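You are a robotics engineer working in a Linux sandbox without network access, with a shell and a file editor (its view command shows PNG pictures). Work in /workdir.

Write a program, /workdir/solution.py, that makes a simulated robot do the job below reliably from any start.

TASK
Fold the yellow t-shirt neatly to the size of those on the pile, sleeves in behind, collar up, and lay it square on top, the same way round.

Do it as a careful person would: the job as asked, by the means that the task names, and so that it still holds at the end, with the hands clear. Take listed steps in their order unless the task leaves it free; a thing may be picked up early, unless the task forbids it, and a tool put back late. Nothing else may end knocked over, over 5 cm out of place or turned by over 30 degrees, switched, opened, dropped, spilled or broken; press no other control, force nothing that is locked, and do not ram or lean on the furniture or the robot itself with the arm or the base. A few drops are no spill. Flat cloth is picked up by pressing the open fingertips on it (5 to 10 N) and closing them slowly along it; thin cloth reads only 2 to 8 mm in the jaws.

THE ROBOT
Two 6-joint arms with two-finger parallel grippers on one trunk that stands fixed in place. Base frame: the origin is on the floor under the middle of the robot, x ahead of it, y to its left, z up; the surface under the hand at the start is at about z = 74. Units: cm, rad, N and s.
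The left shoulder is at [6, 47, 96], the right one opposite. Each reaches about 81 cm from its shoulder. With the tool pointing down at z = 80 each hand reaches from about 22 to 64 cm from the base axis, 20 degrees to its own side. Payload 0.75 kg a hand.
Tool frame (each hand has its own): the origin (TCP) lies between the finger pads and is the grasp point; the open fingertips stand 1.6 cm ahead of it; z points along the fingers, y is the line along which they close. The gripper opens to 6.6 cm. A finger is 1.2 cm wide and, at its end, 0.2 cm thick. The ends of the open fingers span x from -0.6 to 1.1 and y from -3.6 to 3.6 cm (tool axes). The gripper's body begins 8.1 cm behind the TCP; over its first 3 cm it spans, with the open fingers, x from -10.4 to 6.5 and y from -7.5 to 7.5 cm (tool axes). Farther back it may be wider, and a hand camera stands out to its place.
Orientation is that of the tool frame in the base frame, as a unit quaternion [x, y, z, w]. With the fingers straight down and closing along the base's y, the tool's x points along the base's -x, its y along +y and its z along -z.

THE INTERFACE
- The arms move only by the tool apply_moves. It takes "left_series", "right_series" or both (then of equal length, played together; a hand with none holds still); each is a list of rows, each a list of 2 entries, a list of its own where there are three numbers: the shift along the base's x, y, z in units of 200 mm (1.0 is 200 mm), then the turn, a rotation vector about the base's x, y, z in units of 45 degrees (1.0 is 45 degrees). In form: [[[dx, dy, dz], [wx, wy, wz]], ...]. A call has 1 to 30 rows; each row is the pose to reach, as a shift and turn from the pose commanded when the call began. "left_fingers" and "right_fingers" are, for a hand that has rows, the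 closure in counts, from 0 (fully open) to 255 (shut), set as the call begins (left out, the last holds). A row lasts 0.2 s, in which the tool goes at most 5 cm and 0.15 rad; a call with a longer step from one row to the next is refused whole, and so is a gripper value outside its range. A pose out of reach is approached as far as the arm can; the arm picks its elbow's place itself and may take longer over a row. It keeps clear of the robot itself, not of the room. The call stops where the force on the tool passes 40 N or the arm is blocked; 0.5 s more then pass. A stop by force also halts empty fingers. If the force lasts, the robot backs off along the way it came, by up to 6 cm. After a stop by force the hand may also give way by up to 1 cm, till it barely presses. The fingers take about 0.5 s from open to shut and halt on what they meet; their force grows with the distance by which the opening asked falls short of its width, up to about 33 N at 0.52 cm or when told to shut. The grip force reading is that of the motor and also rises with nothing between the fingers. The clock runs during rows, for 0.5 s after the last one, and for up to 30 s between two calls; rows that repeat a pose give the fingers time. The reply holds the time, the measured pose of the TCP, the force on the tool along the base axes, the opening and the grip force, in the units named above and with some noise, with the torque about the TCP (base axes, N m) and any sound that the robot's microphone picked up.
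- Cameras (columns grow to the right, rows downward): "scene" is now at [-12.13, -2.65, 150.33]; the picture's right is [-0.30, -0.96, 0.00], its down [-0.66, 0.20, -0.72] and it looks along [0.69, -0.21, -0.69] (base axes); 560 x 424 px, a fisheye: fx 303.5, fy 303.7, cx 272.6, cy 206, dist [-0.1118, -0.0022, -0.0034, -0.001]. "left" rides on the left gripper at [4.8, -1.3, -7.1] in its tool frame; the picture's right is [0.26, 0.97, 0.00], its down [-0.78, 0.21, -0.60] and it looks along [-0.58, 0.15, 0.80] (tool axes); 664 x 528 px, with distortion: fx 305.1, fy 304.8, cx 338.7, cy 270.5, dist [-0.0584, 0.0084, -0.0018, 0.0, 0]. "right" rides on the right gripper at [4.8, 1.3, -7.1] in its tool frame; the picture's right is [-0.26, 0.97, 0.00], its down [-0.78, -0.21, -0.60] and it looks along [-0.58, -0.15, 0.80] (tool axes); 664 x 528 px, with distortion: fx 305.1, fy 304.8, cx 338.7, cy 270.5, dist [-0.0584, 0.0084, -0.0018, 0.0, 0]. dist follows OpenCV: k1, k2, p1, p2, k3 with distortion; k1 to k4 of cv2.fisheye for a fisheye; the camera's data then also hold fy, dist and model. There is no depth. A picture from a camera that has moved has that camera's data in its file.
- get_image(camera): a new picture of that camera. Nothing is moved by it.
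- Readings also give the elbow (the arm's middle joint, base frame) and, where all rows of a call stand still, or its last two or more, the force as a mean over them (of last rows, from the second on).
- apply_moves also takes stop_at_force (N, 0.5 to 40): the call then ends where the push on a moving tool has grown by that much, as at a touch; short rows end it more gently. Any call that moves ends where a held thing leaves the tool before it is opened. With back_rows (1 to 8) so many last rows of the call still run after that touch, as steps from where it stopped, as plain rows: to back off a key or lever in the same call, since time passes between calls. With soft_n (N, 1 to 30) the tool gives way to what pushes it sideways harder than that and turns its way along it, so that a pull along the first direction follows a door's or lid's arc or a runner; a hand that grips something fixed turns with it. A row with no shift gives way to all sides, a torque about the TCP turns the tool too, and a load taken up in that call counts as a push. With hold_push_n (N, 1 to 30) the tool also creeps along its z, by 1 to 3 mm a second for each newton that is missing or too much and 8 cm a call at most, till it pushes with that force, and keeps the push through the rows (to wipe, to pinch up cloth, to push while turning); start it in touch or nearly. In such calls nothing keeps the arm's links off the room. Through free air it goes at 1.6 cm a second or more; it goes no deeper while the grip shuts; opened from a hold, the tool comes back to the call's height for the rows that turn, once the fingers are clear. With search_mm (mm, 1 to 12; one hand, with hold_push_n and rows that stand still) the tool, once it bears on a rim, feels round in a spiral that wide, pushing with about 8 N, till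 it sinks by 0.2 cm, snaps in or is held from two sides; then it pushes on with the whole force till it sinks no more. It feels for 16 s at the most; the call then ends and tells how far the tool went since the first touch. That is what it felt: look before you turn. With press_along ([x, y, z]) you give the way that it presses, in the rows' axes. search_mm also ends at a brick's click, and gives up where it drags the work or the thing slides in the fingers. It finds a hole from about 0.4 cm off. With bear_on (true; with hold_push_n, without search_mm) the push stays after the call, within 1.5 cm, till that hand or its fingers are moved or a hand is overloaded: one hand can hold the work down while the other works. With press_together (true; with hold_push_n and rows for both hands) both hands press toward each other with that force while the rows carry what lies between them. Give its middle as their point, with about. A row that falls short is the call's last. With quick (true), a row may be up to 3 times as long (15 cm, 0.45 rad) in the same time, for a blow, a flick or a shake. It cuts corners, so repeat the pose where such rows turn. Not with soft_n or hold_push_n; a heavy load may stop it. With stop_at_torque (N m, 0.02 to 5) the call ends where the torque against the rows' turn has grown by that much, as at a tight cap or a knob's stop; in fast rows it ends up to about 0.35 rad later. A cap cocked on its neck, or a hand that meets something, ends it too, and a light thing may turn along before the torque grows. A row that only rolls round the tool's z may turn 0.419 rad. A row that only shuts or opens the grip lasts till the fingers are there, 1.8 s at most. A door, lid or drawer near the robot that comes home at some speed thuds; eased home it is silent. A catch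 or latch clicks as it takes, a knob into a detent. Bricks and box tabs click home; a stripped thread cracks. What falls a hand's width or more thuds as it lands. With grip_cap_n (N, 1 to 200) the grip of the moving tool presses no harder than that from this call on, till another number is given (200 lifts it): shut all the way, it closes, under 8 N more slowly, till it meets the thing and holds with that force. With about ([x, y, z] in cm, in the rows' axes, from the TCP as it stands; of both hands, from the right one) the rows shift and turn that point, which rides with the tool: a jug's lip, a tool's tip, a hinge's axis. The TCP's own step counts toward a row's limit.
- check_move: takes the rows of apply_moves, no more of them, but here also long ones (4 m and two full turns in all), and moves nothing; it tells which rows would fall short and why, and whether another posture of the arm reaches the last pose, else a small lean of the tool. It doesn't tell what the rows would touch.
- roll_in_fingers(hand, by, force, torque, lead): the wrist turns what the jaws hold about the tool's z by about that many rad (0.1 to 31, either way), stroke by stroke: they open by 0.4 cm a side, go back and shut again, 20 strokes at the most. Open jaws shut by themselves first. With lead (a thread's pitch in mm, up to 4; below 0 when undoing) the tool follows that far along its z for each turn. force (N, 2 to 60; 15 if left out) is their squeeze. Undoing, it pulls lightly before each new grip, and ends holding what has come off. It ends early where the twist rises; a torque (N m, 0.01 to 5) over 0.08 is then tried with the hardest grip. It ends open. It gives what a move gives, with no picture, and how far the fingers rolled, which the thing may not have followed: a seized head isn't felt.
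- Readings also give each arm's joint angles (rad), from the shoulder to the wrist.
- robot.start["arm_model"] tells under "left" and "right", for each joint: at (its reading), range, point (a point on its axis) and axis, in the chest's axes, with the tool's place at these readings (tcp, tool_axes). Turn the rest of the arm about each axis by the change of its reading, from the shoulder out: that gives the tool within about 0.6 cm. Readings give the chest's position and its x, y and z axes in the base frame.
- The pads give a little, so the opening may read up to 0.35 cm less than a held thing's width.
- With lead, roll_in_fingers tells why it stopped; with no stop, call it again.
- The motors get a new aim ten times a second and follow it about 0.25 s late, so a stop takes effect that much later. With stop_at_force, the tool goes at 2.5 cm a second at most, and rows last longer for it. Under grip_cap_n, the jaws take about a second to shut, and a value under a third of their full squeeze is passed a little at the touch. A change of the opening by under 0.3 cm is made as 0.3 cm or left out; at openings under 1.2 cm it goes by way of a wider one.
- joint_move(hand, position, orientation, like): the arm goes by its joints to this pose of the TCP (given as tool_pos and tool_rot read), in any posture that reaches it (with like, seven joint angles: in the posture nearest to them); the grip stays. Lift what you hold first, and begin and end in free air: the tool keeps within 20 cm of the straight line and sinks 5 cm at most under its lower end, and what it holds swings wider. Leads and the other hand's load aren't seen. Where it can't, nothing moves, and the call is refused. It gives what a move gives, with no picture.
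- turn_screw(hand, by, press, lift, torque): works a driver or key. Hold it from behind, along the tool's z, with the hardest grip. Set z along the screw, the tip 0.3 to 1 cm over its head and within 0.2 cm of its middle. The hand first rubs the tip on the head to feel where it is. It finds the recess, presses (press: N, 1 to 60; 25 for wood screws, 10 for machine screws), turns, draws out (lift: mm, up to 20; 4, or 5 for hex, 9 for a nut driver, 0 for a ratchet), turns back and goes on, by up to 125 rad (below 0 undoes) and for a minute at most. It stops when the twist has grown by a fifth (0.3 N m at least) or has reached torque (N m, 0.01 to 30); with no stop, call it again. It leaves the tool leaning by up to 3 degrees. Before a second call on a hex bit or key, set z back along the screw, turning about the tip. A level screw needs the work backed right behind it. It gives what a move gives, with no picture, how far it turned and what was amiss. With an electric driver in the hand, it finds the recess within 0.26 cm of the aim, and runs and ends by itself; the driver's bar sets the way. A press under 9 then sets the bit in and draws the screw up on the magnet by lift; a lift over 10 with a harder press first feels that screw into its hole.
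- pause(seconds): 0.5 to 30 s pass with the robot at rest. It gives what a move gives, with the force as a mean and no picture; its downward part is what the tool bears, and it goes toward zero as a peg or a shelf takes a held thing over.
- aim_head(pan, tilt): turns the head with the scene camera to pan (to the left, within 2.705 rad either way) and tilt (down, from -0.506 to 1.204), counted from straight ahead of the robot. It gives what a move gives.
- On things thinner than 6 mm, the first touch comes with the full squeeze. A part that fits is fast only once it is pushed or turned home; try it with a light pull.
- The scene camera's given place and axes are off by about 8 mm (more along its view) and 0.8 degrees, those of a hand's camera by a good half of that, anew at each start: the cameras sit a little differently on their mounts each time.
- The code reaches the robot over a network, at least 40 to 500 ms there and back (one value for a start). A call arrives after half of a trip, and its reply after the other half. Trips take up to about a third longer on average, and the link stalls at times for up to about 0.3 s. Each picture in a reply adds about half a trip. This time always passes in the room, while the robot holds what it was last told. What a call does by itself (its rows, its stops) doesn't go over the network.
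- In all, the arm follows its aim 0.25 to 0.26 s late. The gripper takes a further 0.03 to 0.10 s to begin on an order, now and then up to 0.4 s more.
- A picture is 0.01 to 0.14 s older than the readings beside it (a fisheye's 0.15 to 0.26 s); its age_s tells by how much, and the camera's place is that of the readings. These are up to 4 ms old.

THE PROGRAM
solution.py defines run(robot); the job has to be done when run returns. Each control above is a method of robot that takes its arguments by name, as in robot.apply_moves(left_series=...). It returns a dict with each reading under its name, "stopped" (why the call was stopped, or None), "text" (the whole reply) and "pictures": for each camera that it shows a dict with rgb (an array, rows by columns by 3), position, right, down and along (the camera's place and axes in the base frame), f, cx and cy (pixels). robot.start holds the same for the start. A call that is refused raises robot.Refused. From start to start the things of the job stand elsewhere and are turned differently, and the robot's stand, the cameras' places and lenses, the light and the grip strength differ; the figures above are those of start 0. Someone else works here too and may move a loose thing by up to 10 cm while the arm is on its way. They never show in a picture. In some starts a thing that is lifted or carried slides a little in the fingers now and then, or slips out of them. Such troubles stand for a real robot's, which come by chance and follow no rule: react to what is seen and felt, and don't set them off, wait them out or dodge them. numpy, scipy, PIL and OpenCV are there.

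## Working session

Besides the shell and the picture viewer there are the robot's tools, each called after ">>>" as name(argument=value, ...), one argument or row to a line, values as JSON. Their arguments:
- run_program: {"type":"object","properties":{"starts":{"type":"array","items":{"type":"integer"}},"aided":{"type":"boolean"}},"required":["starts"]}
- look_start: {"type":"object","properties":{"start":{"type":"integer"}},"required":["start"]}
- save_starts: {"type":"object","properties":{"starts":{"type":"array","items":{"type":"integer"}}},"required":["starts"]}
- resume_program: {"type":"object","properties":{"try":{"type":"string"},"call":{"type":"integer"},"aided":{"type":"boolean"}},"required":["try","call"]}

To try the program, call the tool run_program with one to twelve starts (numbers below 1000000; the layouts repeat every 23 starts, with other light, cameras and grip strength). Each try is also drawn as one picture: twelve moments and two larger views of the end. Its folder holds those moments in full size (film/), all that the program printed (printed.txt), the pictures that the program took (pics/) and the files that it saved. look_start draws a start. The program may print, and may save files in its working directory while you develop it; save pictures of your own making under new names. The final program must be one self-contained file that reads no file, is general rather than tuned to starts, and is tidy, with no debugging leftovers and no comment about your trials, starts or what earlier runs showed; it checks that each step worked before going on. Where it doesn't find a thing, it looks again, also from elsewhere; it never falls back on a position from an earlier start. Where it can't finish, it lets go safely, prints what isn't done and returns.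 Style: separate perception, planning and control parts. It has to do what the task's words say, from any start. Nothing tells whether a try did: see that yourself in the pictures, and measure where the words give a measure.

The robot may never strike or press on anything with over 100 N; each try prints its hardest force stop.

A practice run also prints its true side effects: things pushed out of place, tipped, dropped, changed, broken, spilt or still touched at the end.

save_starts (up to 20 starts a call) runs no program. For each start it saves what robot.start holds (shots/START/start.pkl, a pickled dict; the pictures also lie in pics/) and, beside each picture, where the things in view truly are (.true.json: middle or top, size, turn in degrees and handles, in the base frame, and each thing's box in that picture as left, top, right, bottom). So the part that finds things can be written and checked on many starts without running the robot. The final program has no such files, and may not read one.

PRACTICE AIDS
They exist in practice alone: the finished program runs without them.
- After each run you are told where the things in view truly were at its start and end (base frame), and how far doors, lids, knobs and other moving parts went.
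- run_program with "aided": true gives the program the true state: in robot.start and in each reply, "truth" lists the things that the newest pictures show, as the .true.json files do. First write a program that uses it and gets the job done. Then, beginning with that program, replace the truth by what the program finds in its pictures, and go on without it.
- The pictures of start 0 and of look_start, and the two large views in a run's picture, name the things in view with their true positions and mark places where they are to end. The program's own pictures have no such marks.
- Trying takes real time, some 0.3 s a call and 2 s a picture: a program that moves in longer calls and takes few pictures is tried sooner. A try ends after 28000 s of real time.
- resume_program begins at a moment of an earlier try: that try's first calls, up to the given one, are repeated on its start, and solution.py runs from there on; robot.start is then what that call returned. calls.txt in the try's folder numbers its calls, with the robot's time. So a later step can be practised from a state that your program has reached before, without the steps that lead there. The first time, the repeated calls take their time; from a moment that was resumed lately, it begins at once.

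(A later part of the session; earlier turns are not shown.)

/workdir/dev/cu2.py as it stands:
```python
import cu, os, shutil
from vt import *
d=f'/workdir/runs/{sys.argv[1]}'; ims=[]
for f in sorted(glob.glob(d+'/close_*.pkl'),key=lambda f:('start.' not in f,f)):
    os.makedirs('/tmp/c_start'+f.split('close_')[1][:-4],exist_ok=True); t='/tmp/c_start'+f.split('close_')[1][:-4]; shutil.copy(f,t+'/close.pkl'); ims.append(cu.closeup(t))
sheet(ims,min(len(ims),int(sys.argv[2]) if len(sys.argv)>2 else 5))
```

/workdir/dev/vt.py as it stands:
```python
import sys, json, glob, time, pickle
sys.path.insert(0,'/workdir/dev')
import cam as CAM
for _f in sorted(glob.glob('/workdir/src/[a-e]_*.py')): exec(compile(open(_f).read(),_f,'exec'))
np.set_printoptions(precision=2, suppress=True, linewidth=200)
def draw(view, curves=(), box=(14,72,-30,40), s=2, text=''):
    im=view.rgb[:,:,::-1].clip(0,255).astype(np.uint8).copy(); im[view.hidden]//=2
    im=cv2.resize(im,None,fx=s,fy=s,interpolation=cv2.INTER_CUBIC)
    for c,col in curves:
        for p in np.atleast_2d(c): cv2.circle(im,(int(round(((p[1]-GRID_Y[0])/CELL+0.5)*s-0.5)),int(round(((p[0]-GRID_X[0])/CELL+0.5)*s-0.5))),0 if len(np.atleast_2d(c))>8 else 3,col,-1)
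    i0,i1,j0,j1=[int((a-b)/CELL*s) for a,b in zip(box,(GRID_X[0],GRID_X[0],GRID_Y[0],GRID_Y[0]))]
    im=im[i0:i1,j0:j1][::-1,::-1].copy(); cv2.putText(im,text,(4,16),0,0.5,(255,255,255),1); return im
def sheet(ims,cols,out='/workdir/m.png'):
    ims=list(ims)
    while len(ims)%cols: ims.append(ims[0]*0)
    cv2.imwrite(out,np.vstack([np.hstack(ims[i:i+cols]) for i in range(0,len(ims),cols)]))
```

```bash
cd /workdir; cut -c1-300 runs/036_start0/log.txt; cd dev; python cu2.py 036_start0
```

```text
[0 c0] PILE=(41.5,-19.8,16); OPENING,FORCE,LIFT=3,4,4; PLAN=[('v',0),('v',2.5),('v',0)]
[219 c2] start neck [8.8 5.4] 78.2 corners [  6.1  12.4 -11.3   6.5  -8.8  -7.4   9.6  -7.2] own [ 4.3 10.6  4.8 -8.   8.4  2.   3.7 -2.5] top 81.5 slab (41.8,-20.2,16) [42.5, -20.1, 75.0]
[230 c7] pinch l [ 37.9  40.3 102.4] e[-0.1  0.3  0.4] y-60 l1 w5.04 | r [ 48.6 -20.4  78.4] e[0. 0. 0.] y16 l1 w0.35
[233 c8] l [ 37.9  40.3 102.4] e[-0.1  0.3  0.4] y-60 l1 w5.04 | r [ 49.9 -25.9  80.7] e[-0.1  0.1  1.1] y16 l0 w0.3
[238 c12] 0v neck [ 9.4 -1.8] 78.3 corners [  4.6  10.9  -9.3   6.2  -9.4  -7.2   8.8 -10.6] own [ 4.6 10.9  4.6 -8.3  8.2  1.9  3.6 -2.6] top 83.4 slab (41.8,-20.2,16) [42.5, -20.1, 75.0]
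[250 c17] pinch l [ 37.9  40.1 102.3] e[-0.1  0.1  0.3] y-60 l1 w5.04 | r [ 46.3 -13.   78.3] e[0. 0. 0.] y16 l0 w0.37
[252 c18] l [ 37.8  40.1 102.3] e[-0.2  0.1  0.3] y-60 l1 w5.04 | r [45.1 -8.8 79.7] e[ 0.1 -0.1  0.2] y16 l1 w0.35
[258 c22] 1v neck [10.   4.2] 78.1 corners [  7.9  11.2 -10.    7.   -9.2  -7.1   9.7  -8.3] own [ 4.4 10.9  4.9 -8.1  8.5  2.4  4.  -2.2] top 82.5 slab (41.8,-20.2,16) [42.5, -20.1, 75.0]
[270 c27] pinch l [ 37.9  39.9 102.1] e[-0.1 -0.1  0.1] y-60 l0 w5.04 | r [ 48.8 -21.6  78.4] e[0. 0. 0.] y16 l1 w0.37
[272 c28] l [ 37.9  39.9 102.1] e[-0.1 -0.1  0.1] y-60 l0 w5.04 | r [ 49.9 -25.9  80.3] e[-0.1 -0.   0.7] y16 l0 w0.35
[278 c32] 2v neck [10.3 -1.5] 77.9 corners [ 7.2  8.5 -8.6  6.7 -9.3 -7.3 10.4 -9.7] own [ 4.4 10.9  4.7 -8.2  8.5  2.2  4.  -2.2] top 83.3 slab (41.8,-20.2,16) [42.5, -20.1, 75.0]
```

View /workdir/m.png

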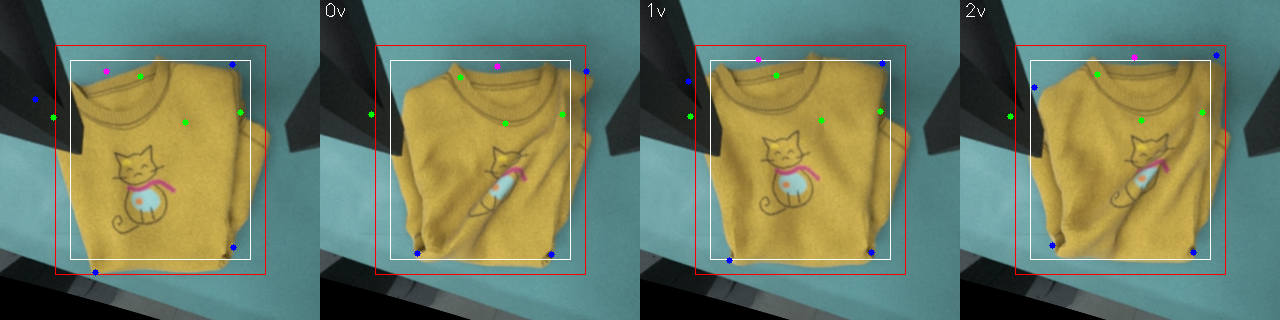

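```bash
cd /workdir; grep -E "pile \(|push|shoved|STOP|new cloth" runs/032_start20/log.txt | cut -c1-190 | head -24; echo; grep -E "pile \(|push|shoved|STOP|new cloth|Trou" runs/032_start9/log.txt | cut -c1-170 | tail -12; grep -l "new cloth" runs/*/log.txt | while read f; do echo $f $(grep "new cloth" $f | awk '{print $5}' | tr '\n' ' '); done | tail -20
```

```text
[16 c13] pile (47.2,-47.2,-1) true [-0.3 -0.5 -0.9] true [ 0.3 -1.2 -2.9]
[109 c60] pile (47.2,-47.3,-1) true [-0.3 -0.5 -0.9] true [ 0.3 -1.1 -2.9]
[109 c60] push way 90 len 29.5 drift 0 turn 16 aside -1.0 lean 26 side [9.1 0. ]
[120 c67] STOP stopped in row 3 (right hand): the force on the tool passed its limit at 40 N (the readings are from after the stop); the commanded pose is now the me l [ 37.9  39.9 104.4] e[
[121 c68] shoved [ 49.2 -45.9  76.1] 94 aim [ 48.2 -38.1  74.9]
[123 c70] pile (47.5,-37.0,5) true [-0.3 -0.  -0.2] true [ 0.4 -2.4 -7.2]
[123 c70] push way 90 len 20.6 drift 0 turn 7 aside -0.6 lean 26 side [ 9.  -1.2]
[136 c78] shoved [ 48.2 -32.7  76. ] 98 aim [ 47.9 -32.5  74.9]
[138 c80] pile (47.1,-31.1,-4) true [-1.3  7.2 13.8] true [ 0.7 -1.6  1.8]
[138 c80] push way 90 len 14.2 drift 1 turn 20 aside -2.6 lean 26 side [ 8.5 10. ]
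[148 c87] shoved [ 50.8 -30.3  75.3] 109 aim [ 50.4 -29.9  74.9]
[150 c89] pile (46.3,-13.0,15) true [-0.2 -0.3 -3.7] true [ -0.4  -9.3 -11.7]
[150 c89] push way -90 len 4.6 drift -3 turn 9 aside -3.0 lean 10 side [8.9 0. ]
[165 c96] shoved [ 41.5 -10.3  75. ] -66 aim [ 41.3 -10.5  74.9]
[168 c98] pile (48.7,-22.3,6) true [-0.4  5.6 16.1] true [ 0.6 -1.2  3.1]
[168 c98] push way 90 len 5.9 drift 7 turn 12 aside -4.6 lean 26 side [11.5  4.2]
[182 c106] shoved [ 54.6 -26.3  74.8] 112 aim [ 54.6 -26.2  74.9]
[184 c108] pile (46.5,-11.8,29) true [-0.3 -0.1  0.1] true [ -1.3  -6.7 -12.9]
[184 c108] push way -90 len 5.9 drift -6 turn -3 aside 1.7 lean 6 side [11.5 10. ]
[198 c115] shoved [45.  -6.2 74.8] -53 aim [45.1 -6.2 74.9]
[200 c117] pile (48.8,-14.7,38) true [-0.2  0.1 -2.6] true [ -2.3  -3.2 -21.6]
[200 c117] push way 90 len 13.8 drift 3 turn 6 aside -1.3 lean 18 side [11.5 -7.2]
[217 c126] shoved [ 48.2 -12.3  75.6] 127 aim [ 48.1 -12.2  74.9]
[220 c128] pile (46.8,-17.4,16) true [-2.5 12.7 22.6] true [ 1.1 -1.1 -0.4]

[272 c140] pile (36.5,-55.7,121) true [-1.3 -0.   0.2] true [-5.8  1.9 47.2]
[272 c140] push way 90 len 8.3 drift -6 turn -17 aside 4.5 lean 6 side [ 9.3 -8.5]
[285 c147] shoved [ 38.7 -60.1  75.2] -174 aim [ 38.7 -60.1  74.9]
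[297 c151] pile (28.6,-56.2,100) true [-1.2 -0.2  0. ] true [-6.1  0.4 52. ]
[297 c151] push way 0 len 40.0 drift 3 turn -75 aside 2.8 lean 14 side [11.   3.9]
[303 c153] STOP stopped in row 2 (right hand): the force on the tool passed its limit at 45 N (the readings are from after the stop); the commanded pose is now the me l [
[307 c156] STOP stopped in row 5 (right hand): the force on the tool passed its limit at 40 N (the readings are from after the stop); the commanded pose is now the me l [
[309 c157] shoved [ 27.6 -65.6  76.3] 100 aim [ 22.9 -47.1  74.9]
[312 c159] pile (29.3,-52.8,96) true [-0.9 -0.2 -2.2] true [-6.2  0.5 50.8]
[314 c161] pile (29.3,-52.8,96) true [-1.  -0.2 -1.7] true [-6.2  0.4 51.3]
[334 c168] STOP left hand : row 28 (row 28: joint 2, 6 at its end (1 is at the shoulder); short by 0.9 cm and 0.052 rad) l [ 14.9 -34.3  97.5] e[0. 0. 0.] y-7 l87 w0.48 |
[334 c168] Traceback th>.Trouble: the shirt could not be carried on (left hand out of reach, approached as far as the arm can: row 28 (row 28: joint 2, 6 at its end (1 is
runs/021_start0/log.txt 0.0 0.0 0.0 0.0
runs/021_start1/log.txt 0.0 0.0 0.0 0.0
runs/021_start11/log.txt 0.0625 0.0 0.0625 0.0
runs/021_start12/log.txt 0.0 0.0 0.0 0.0
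runs/021_start13/log.txt 0.0 0.0 0.0
runs/021_start2/log.txt 0.0 0.0 0.0 0.0
runs/021_start20/log.txt 0.0 0.0 0.0 0.0
runs/021_start21/log.txt 0.0 0.0 0.25
runs/021_start5/log.txt 1.3125 0.0 0.25 0.0
runs/021_start7/log.txt 0.375 0.0 1.8125 0.0
runs/021_start8/log.txt 0.0 0.0 0.0 0.0
runs/021_start9/log.txt 0.8125 0.0 1.625 1.9375
runs/024_start21/log.txt 2.9375
runs/024_start5/log.txt 2.25
runs/028_start9/log.txt 2.6875
runs/032_start17/log.txt 2.8125 3.0
runs/032_start21/log.txt 2.25
runs/034_start15/log.txt 2.0625
runs/034_start17/log.txt 5.125
runs/034_start21/log.txt 2.125
```

```bash
cd /workdir; wc -l src/*.py; cat src/a_head.py src/b_see.py
```

```text
  102 src/a_head.py
  252 src/b_see.py
  233 src/c_plan.py
  279 src/d_control.py
  127 src/e_job.py
  993 total
"""Folds a t-shirt that lies on its front and lays it on a pile of folded ones.

The shirt is turned face up by its hem. Each side is then pinched up along its
crease, so that side and sleeve hang free and are laid under; with the first
side the shirt is also swung round to the pile's way. The strip is picked up
across its middle, which folds it in half, and laid on the pile. As that takes
both hands, the pile is slid into their reach first and back to its place last.

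Lengths are in cm and angles in degrees, in the base frame.
"""
import itertools

import cv2
import numpy as np
from scipy import ndimage, optimize
from scipy.spatial.transform import Rotation as Rot

HANDS = ('left', 'right')
SIDE = {'left': 1, 'right': -1}
TABLE = 74.15
TIP = 1.6
OPEN = 6.6
DOWN = Rot.from_quat([0, 1, 0, 0])


class Trouble(Exception):
    """A step did not work."""


def unit(deg):
    return np.array([np.cos(np.radians(deg)), np.sin(np.radians(deg))])


def bearing(v):
    return np.degrees(np.arctan2(v[1], v[0]))


def wrap(deg):
    return (deg + 180) % 360 - 180


def xyz(xy, z):
    return np.array([xy[0], xy[1], z], float)


def both(value):
    return dict.fromkeys(HANDS, value)


class Frame:
    """Axes in the table's plane: u runs towards the collar, v to the left of it."""

    def __init__(self, origin, heading):
        self.origin, self.heading = np.array(origin, float), float(heading)
        self.u = unit(heading)
        self.v = np.array([-self.u[1], self.u[0]])

    def at(self, u, v=0.0):
        return self.origin + np.multiply.outer(u, self.u) + np.multiply.outer(v, self.v)

    def local(self, points):
        return (np.asarray(points) - self.origin) @ np.array([self.u, self.v]).T

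    def moved(self, u=0.0, v=0.0, turn=0.0):
        return Frame(self.at(u, v), self.heading + turn)

    def offset(self, other):
        """The u, v and turn that lead to the other frame."""
        return np.r_[self.local(other.origin), wrap(other.heading - self.heading)]


class Pose:
    """The point between the fingertips. The fingers close along unit(yaw + 90) and point down, tilted towards lean."""

    def __init__(self, p, yaw, lean=(0, 0)):
        self.p, self.yaw, self.lean = np.array(p, float), float(yaw), np.array(lean, float)
        tilt = np.hypot(*self.lean) + 1e-9
        self.along = xyz(np.sin(np.radians(tilt)) * self.lean / tilt, -np.cos(np.radians(tilt)))
        self.tcp = self.p - TIP * self.along

    @staticmethod
    def lean_towards(way):
        return np.degrees(np.arctan2(np.hypot(way[0], way[1]), -way[2])) * unit(bearing(way))

    @classmethod
    def of_tool(cls, tcp, rotation):
        along = rotation.apply([0, 0, 1])
        unturned = cls(tcp + TIP * along, 0, cls.lean_towards(along))
        return cls(unturned.p, -np.degrees((unturned.rotation.inv() * rotation).as_rotvec()[2]), unturned.lean)

    @property
    def rotation(self):
        return Rot.from_rotvec(np.radians([self.lean[1], -self.lean[0], 0])) * Rot.from_rotvec([0, 0, np.radians(self.yaw)]) * DOWN

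    def moved(self, xy=(0, 0), z=0.0):
        return Pose(self.p + xyz(xy, z), self.yaw, self.lean)

    def at(self, z):
        return Pose(xyz(self.p, z), self.yaw, self.lean)

    def toward(self, other, share):
        return Pose(*(a + (b - a) * share for a, b in ((self.p, other.p), (self.yaw, other.yaw), (self.lean, other.lean))))


# ---------------------------------------------------------------- perception

# Half of the shirt's outline as (u, v), from the hem to the nape; u = 0 joins the collar's tips.
PATTERN = np.array([(-39.2, 0), (-39.2, 15), (-16.6, 15), (-17.4, 19), (-9.1, 23.8), (-2.7, 11.6), (0, 4.8), (-0.9, 2.8), (-1.2, 0)])
LENGTH, HALF_WIDTH = -PATTERN[0, 0], PATTERN[1, 1]
FACE_UP_LENGTH = LENGTH - 0.7
# On the shirt's front: the white part of the print, and half of the dark seam below the collar's band.
PRINT = np.array([-13.8, -0.3])
NECKLINE = np.array([(-6.2, 0), (-5.9, 1.4), (-5.1, 2.9), (-3.8, 4.2), (-2.2, 5.2)])
# Half of a folded shirt's outline, about its middle.
FOLDED = np.array([(-10.4, 0), (-10.1, 4.5), (-9, 7.6), (-7, 8.4), (7, 8.7), (8.9, 4.6), (8.6, 0)])
PILE_HEIGHT = 4.0
# The creases' distance from the middle line (the hem's half is narrower, to lie hidden), and the half fold's from the collar.
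CREASE_AT_COLLAR, CREASE_AT_HEM, HALF_FOLD = 8.3, 6.6, 19.5
CELL = 0.25
GRID_X, GRID_Y = np.arange(14, 80, CELL), np.arange(-68, 50, CELL)


def outline_of(half, spacing=0.5):
    """Evenly spaced points round a symmetric shape."""
    corners = np.vstack([half, half[::-1] * [1, -1]])
    return np.vstack([np.linspace(a, b, int(np.linalg.norm(b - a) / spacing), endpoint=False) for a, b in zip(corners, corners[1:])])


def least_squares(misfit, start, step, **options):
    """Fit with wide central differences, which ride over the grain of a picture."""
    def slopes(x):
        return np.array([(misfit(x + d) - misfit(x - d)) / (2 * step) for d in step * np.eye(len(x))]).T
    return optimize.least_squares(misfit, start, jac=slopes, ftol=1e-4, xtol=1e-4, **options)


class Camera:
    """The head's fisheye, with a correction of its place (cm) and turn (a rotation vector), both in its own axes."""

    def __init__(self, picture, correction=np.zeros(6)):
        axes = np.array([picture[k] for k in ('right', 'down', 'along')])
        self.picture = picture
        self.place = np.array(picture['position']) + correction[:3] @ axes
        self.axes = Rot.from_rotvec(correction[3:] @ axes).apply(axes)

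    def pixel(self, points):
        p, k = self.picture, self.picture['dist']
        x, y, z = np.moveaxis((points - self.place) @ self.axes.T, -1, 0)
        r = np.hypot(x, y) + 1e-9
        t = np.arctan2(r, z)
        t = t * (1 + k[0] * t ** 2 + k[1] * t ** 4 + k[2] * t ** 6 + k[3] * t ** 8)
        return np.stack([p['f'] * x / r * t + p['cx'], p['fy'] * y / r * t + p['cy']], -1)

    def colours(self, pixels):
        pixels = pixels.astype(np.float32)
        return cv2.remap(self.picture['rgb'].astype(np.float32), pixels[..., 0], pixels[..., 1], cv2.INTER_LINEAR)


def find_fingertip(camera, pose):
    """The pixel at which the dark, shut fingers end, or None."""
    tip, root = camera.pixel(np.array([pose.p, pose.p - 3 * pose.along]))
    axes = Frame(tip, bearing(tip - root))
    u, v = np.meshgrid(np.arange(-22, 20, 0.25), np.arange(-22, 22, 0.25), indexing='ij')
    light = cv2.GaussianBlur(camera.colours(axes.at(u, v)).max(-1), (0, 0), 2)
    black, ground = np.percentile(light, 2), np.percentile(light[u > 8], 20)
    labels, count = ndimage.label(ndimage.binary_opening(light < 0.75 * black + 0.25 * ground, iterations=3))
    if not count or black > 0.6 * ground:
        return None
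    core = labels == 1 + np.bincount(labels[labels > 0] - 1).argmax()
    distance = ndimage.distance_transform_edt(~core) * 0.25
    ground = np.median(light[(u > u[core].max() - 1) & (np.abs(distance - 3) < 0.5)])
    finger = core | (distance < 2.5) & (light < (black + ground) / 2)
    end = u[finger].max()
    return axes.at(end, v[finger & (u > end - 3)].mean()) if end < u.max() - 3 else None


def fit_calibration(sightings, upright):
    """The camera's correction and each arm's joint offsets, from where the fingertips were seen.

    A sighting is (hand, picture, the tip's place as read, its shift for each joint, pixel). With the hand
    upright the offsets hardly move the tip; upright gives each hand's shift for each joint there.
    """
    spread = np.r_[0.4, 0.7, 0.95, np.radians([0.45, 0.45, 0.45]), np.radians([2, 1.2, 1.2, 4, 1.5, 1] * 2)]

    def unpack(x):
        x = x * spread
        return x[:6], {'left': x[6:12], 'right': x[12:]}

    def misses(x):
        correction, offsets = unpack(x)
        return np.array([Camera(picture, correction).pixel(tip + shifts @ offsets[hand]) - pixel for hand, picture, tip, shifts, pixel in sightings])

    def misfit(x):
        return np.r_[misses(x).ravel() / 0.6, np.ravel([upright[h] @ offsets for h, offsets in unpack(x)[1].items()]) / 0.3, x]

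    x = least_squares(misfit, np.zeros(18), 0.05, loss='soft_l1', f_scale=2).x
    if np.median(np.linalg.norm(misses(x), axis=1)) > 2:
        raise Trouble('the camera does not show the fingertips where they should be')
    return unpack(x)


class TopView:
    """What a picture shows in the plane at height z: yellow cloth, and where the robot hides the view."""

    def __init__(self, camera, z=TABLE + 0.4):
        self.camera, self.z = camera, z
        self.xy = np.stack(np.meshgrid(GRID_X, GRID_Y, indexing='ij'), -1)
        pixels = camera.pixel(np.dstack([self.xy, np.full(self.xy.shape[:2], z)]))
        self.rgb = cv2.GaussianBlur(camera.colours(pixels), (0, 0), 0.8)
        warmth, light = self.rgb[..., 0] - self.rgb[..., 2], self.rgb.sum(-1) + 1
        yellow, table = warmth > 0.2 * light + 10, warmth < -0.06 * light
        if yellow.sum() * CELL ** 2 < 50 or not table.any():
            raise Trouble('no yellow cloth is in view')
        self.yellow = warmth > (np.median(warmth[yellow]) + np.median(warmth[table])) / 2
        cloth = ndimage.binary_fill_holes(ndimage.binary_opening(self.yellow, iterations=2))
        dark = ~cloth & (light < 0.55 * np.median(light[table])) & (warmth > -0.07 * light)
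        self.hidden = ndimage.binary_dilation(ndimage.binary_opening(dark, iterations=2), iterations=4)
        self.cloth = cloth
        inside, outside = (cv2.distanceTransform(np.uint8(mask), cv2.DIST_L2, cv2.DIST_MASK_PRECISE) for mask in (cloth, ~cloth))
        self.depth = cv2.GaussianBlur(np.where(cloth, inside - 0.5, 0.5 - outside) * CELL, (0, 0), 1)

    def sample(self, field, points):
        cells = np.moveaxis((points - [GRID_X[0], GRID_Y[0]]) / CELL, -1, 0)
        return ndimage.map_coordinates(field, cells, output=float, order=1, mode='nearest')

    def new_cloth(self, earlier):
        """The area (cm2) of cloth that lies where the earlier view showed bare table."""
        return np.sum(self.cloth & (earlier.depth < -1) & ~earlier.hidden) * CELL ** 2

    def print_near(self, about):
        """The middle of the print's white part."""
        near = (np.linalg.norm(self.xy - about, axis=-1) < 11) & (self.depth > 1.5)
        paleness = cv2.GaussianBlur(self.rgb[..., 2] / (self.rgb[..., 0] + 1), (0, 0), 1.5)
        if not near.any() or paleness[near].max() < 1.4 * np.median(paleness[near]):
            raise Trouble('the shirt does not lie face up')
        return self.xy[near & (paleness > (np.median(paleness[near]) + paleness[near].max()) / 2)].mean(0)

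    def fit(self, frame, outline):
        """The frame moved so that the outline lies on the cloth's edge, and the share of it that does."""
        for reach in (2.0, 0.5):
            seen = outline[self.sample(self.hidden, frame.at(*outline.T)) < 0.5]
            if len(seen) < 0.3 * len(outline):
                return frame, 0.0

            def misfit(x):
                return np.r_[self.sample(self.depth, frame.moved(*x).at(*seen.T)), 0.05 * x]

            frame = frame.moved(*least_squares(misfit, np.zeros(3), 0.1, loss='cauchy', f_scale=reach).x)
        return frame, np.mean(np.abs(self.sample(self.depth, frame.at(*seen.T))) < 0.8)

    def edge(self, starts, direction, reach=30.0):
        """Median distance from the starts to the cloth's edge that way; nan if the edge is hidden."""
        steps = np.arange(0, reach, 0.1)
        lines = starts[:, None] + steps[:, None] * direction
        first = (self.sample(self.depth, lines) < 0).argmax(1)
        valid = (first > 0) & (self.sample(self.hidden, lines[np.arange(len(lines)), first]) < 0.5)
        return float(np.median(steps[first[valid]])) if valid.any() else np.nan

    def search(self, polygon, headings, near=None):
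        """The frame in which the polygon covers most cloth and least bare table, with little cloth just round it."""
        votes = np.where(self.cloth, 1, np.where(self.hidden, 0, -1))[::4, ::4].astype(np.float32)
        middle = (polygon.max(0) + polygon.min(0)) / 2
        size, best = int(np.linalg.norm(polygon - middle, axis=1).max()) + 3, (-np.inf, None)
        for heading in headings:
            stamp = np.zeros((2 * size + 1, 2 * size + 1), np.float32)
            cv2.fillPoly(stamp, [np.int32(np.round(Frame((size, size), heading).at(*(polygon - middle).T)[:, ::-1]))], 1)
            stamp = 2 * stamp - cv2.dilate(stamp, np.ones((5, 5)))
            score = cv2.filter2D(votes, -1, stamp, borderType=cv2.BORDER_CONSTANT) / np.abs(stamp).sum()
            if near is not None:
                score[np.linalg.norm(self.xy[::4, ::4] - near, axis=-1) > 14] = -1
            i, j = np.unravel_index(score.argmax(), score.shape)
            if score[i, j] > best[0]:
                best = (score[i, j], Frame(self.xy[4 * i, 4 * j], heading).moved(*-middle))
        return best[1]


def find_shirt(view, headings, creases=(), length=LENGTH):
    """Frame of a shirt of this length whose sides (1 left, -1 right) are folded under at these creases."""
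    outline = outline_of(PATTERN)
    shape = np.maximum(outline, [-length, -np.inf])
    for side in creases:
        shape[:, 1] = side * np.minimum(side * shape[:, 1], np.interp(shape[:, 0], [-LENGTH, 0], [CREASE_AT_HEM + 0.3, CREASE_AT_COLLAR + 0.3]))
    sleeves = (np.abs(shape[:, 1]) > 11) & (shape[:, 0] > -19)
    frame, share = view.fit(view.search(shape, headings), shape[~sleeves] if length < LENGTH and not creases else shape)
    if share < 0.4:
        raise Trouble('the shirt does not lie as it should')
    return frame


def find_collar(view, shirt):
    """The frame of a face-up shirt, made true at the collar by the print, the neckline and the nape."""
    spot = view.print_near(shirt.at(*PRINT))
    seam, nape = np.vstack([NECKLINE[:0:-1] * [1, -1], NECKLINE]), outline_of(PATTERN)
    chest = seam + 1.1 * (seam - [0.5, 0]) / np.linalg.norm(seam - [0.5, 0], axis=1)[:, None]
    nape = nape[nape[:, 0] > -1.3]
    frames = [Frame(spot, shirt.heading + swing).moved(more - PRINT[0] - 3, -PRINT[1], turn).moved(3)
              for swing in np.arange(-33, 34, 1.0) for more in np.arange(-2.4, 1.3, 0.3) for turn in (-7, 0, 7)]
    points = np.array([frame.at(*np.vstack([seam, chest, nape]).T) for frame in frames])
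    light = view.sample(view.rgb[..., 0], points[:, :2 * len(seam)]) + 1
    contrast = np.clip(1 - light[:, :len(seam)] / light[:, len(seam):], -0.1, 0.13).mean(1)
    miss = np.minimum(np.abs(view.sample(view.depth, points[:, 2 * len(seam):])), 1.2).mean(1)
    best = np.argmax(contrast - 0.08 * miss)
    if contrast[best] < 0.04:
        raise Trouble('the collar does not show')
    return frames[best]


def edge_near(view, starts, direction, expected, leeway=4.0):
    """How far the cloth reaches from the starts that way; what is expected if its edge is hidden or astray."""
    distance = view.edge(starts, direction)
    return distance if abs(distance - expected) < leeway else expected


def find_hem_corner(view, shirt, side, inside, length):
    """The shirt's axes at a corner of the hem, true at this distance inside the side's edge."""
    def hem_at(v):
        return -20 - edge_near(view, shirt.at(-20, side * (v - inside) + np.linspace(-1.2, 1.2, 5)), -shirt.u, length - 20, 14)

    v = edge_near(view, shirt.at(hem_at(HALF_WIDTH - 1) + np.linspace(3, 7, 5)), side * shirt.v, HALF_WIDTH, 3)
    return shirt.moved(hem_at(v), side * v)


def find_strip(view, headings):
    """Frame of the shirt with both sides folded under, midway between the edges of its upper half, and its width at the half fold."""
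    strip = find_shirt(view, headings, (1, -1), FACE_UP_LENGTH)
    for _ in range(2):
        ends = [edge_near(view, strip.at(-12, side * np.linspace(4, 5.6, 5)), strip.u, 12, 7) for side in (1, -1)]
        strip, middles = strip.moved(np.mean(ends) - 11.7), []
        for u in (-5, -HALF_FOLD):
            left, right = (edge_near(view, strip.at(u + np.linspace(-2, 2, 7)), side * strip.v, CREASE_AT_COLLAR) for side in (1, -1))
            middles.append(strip.at(u, (left - right) / 2))
        strip = Frame(middles[1], bearing(middles[0] - middles[1])).moved(HALF_FOLD)
    return strip, left + right


def find_pile(view, outline, near=None):
    """Frame of the pile. Without a last known one, its collar is at the end away from the print."""
    if near is not None:
        frame, share = view.fit(view.search(outline, near.heading + np.arange(-18, 19, 6), near.origin), outline)
    else:
        frame = view.search(outline, range(0, 180, 6))
        marks = (np.abs(frame.local(view.xy)).max(-1) < 7) & view.cloth
        paleness = view.rgb[..., 2][marks] / view.rgb[..., 0][marks]
        way = bearing(frame.origin - view.xy[marks][paleness > np.percentile(paleness, 98)].mean(0))
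        frame, share = view.fit(Frame(frame.origin, wrap(frame.heading + 90 * np.round(wrap(way - frame.heading) / 90))), outline)
    if share < 0.5:
        raise Trouble('the pile is not in view')
    return frame


def outline_about(view, frame):
    """The outline of the cloth round the frame's origin, in that frame."""
    ways = np.array([unit(angle) for angle in range(0, 360, 3)])
    outline = ways * [[view.edge(frame.origin[None], frame.at(*way) - frame.origin)] for way in ways]
    return outline[~np.isnan(outline[:, 0])]
```

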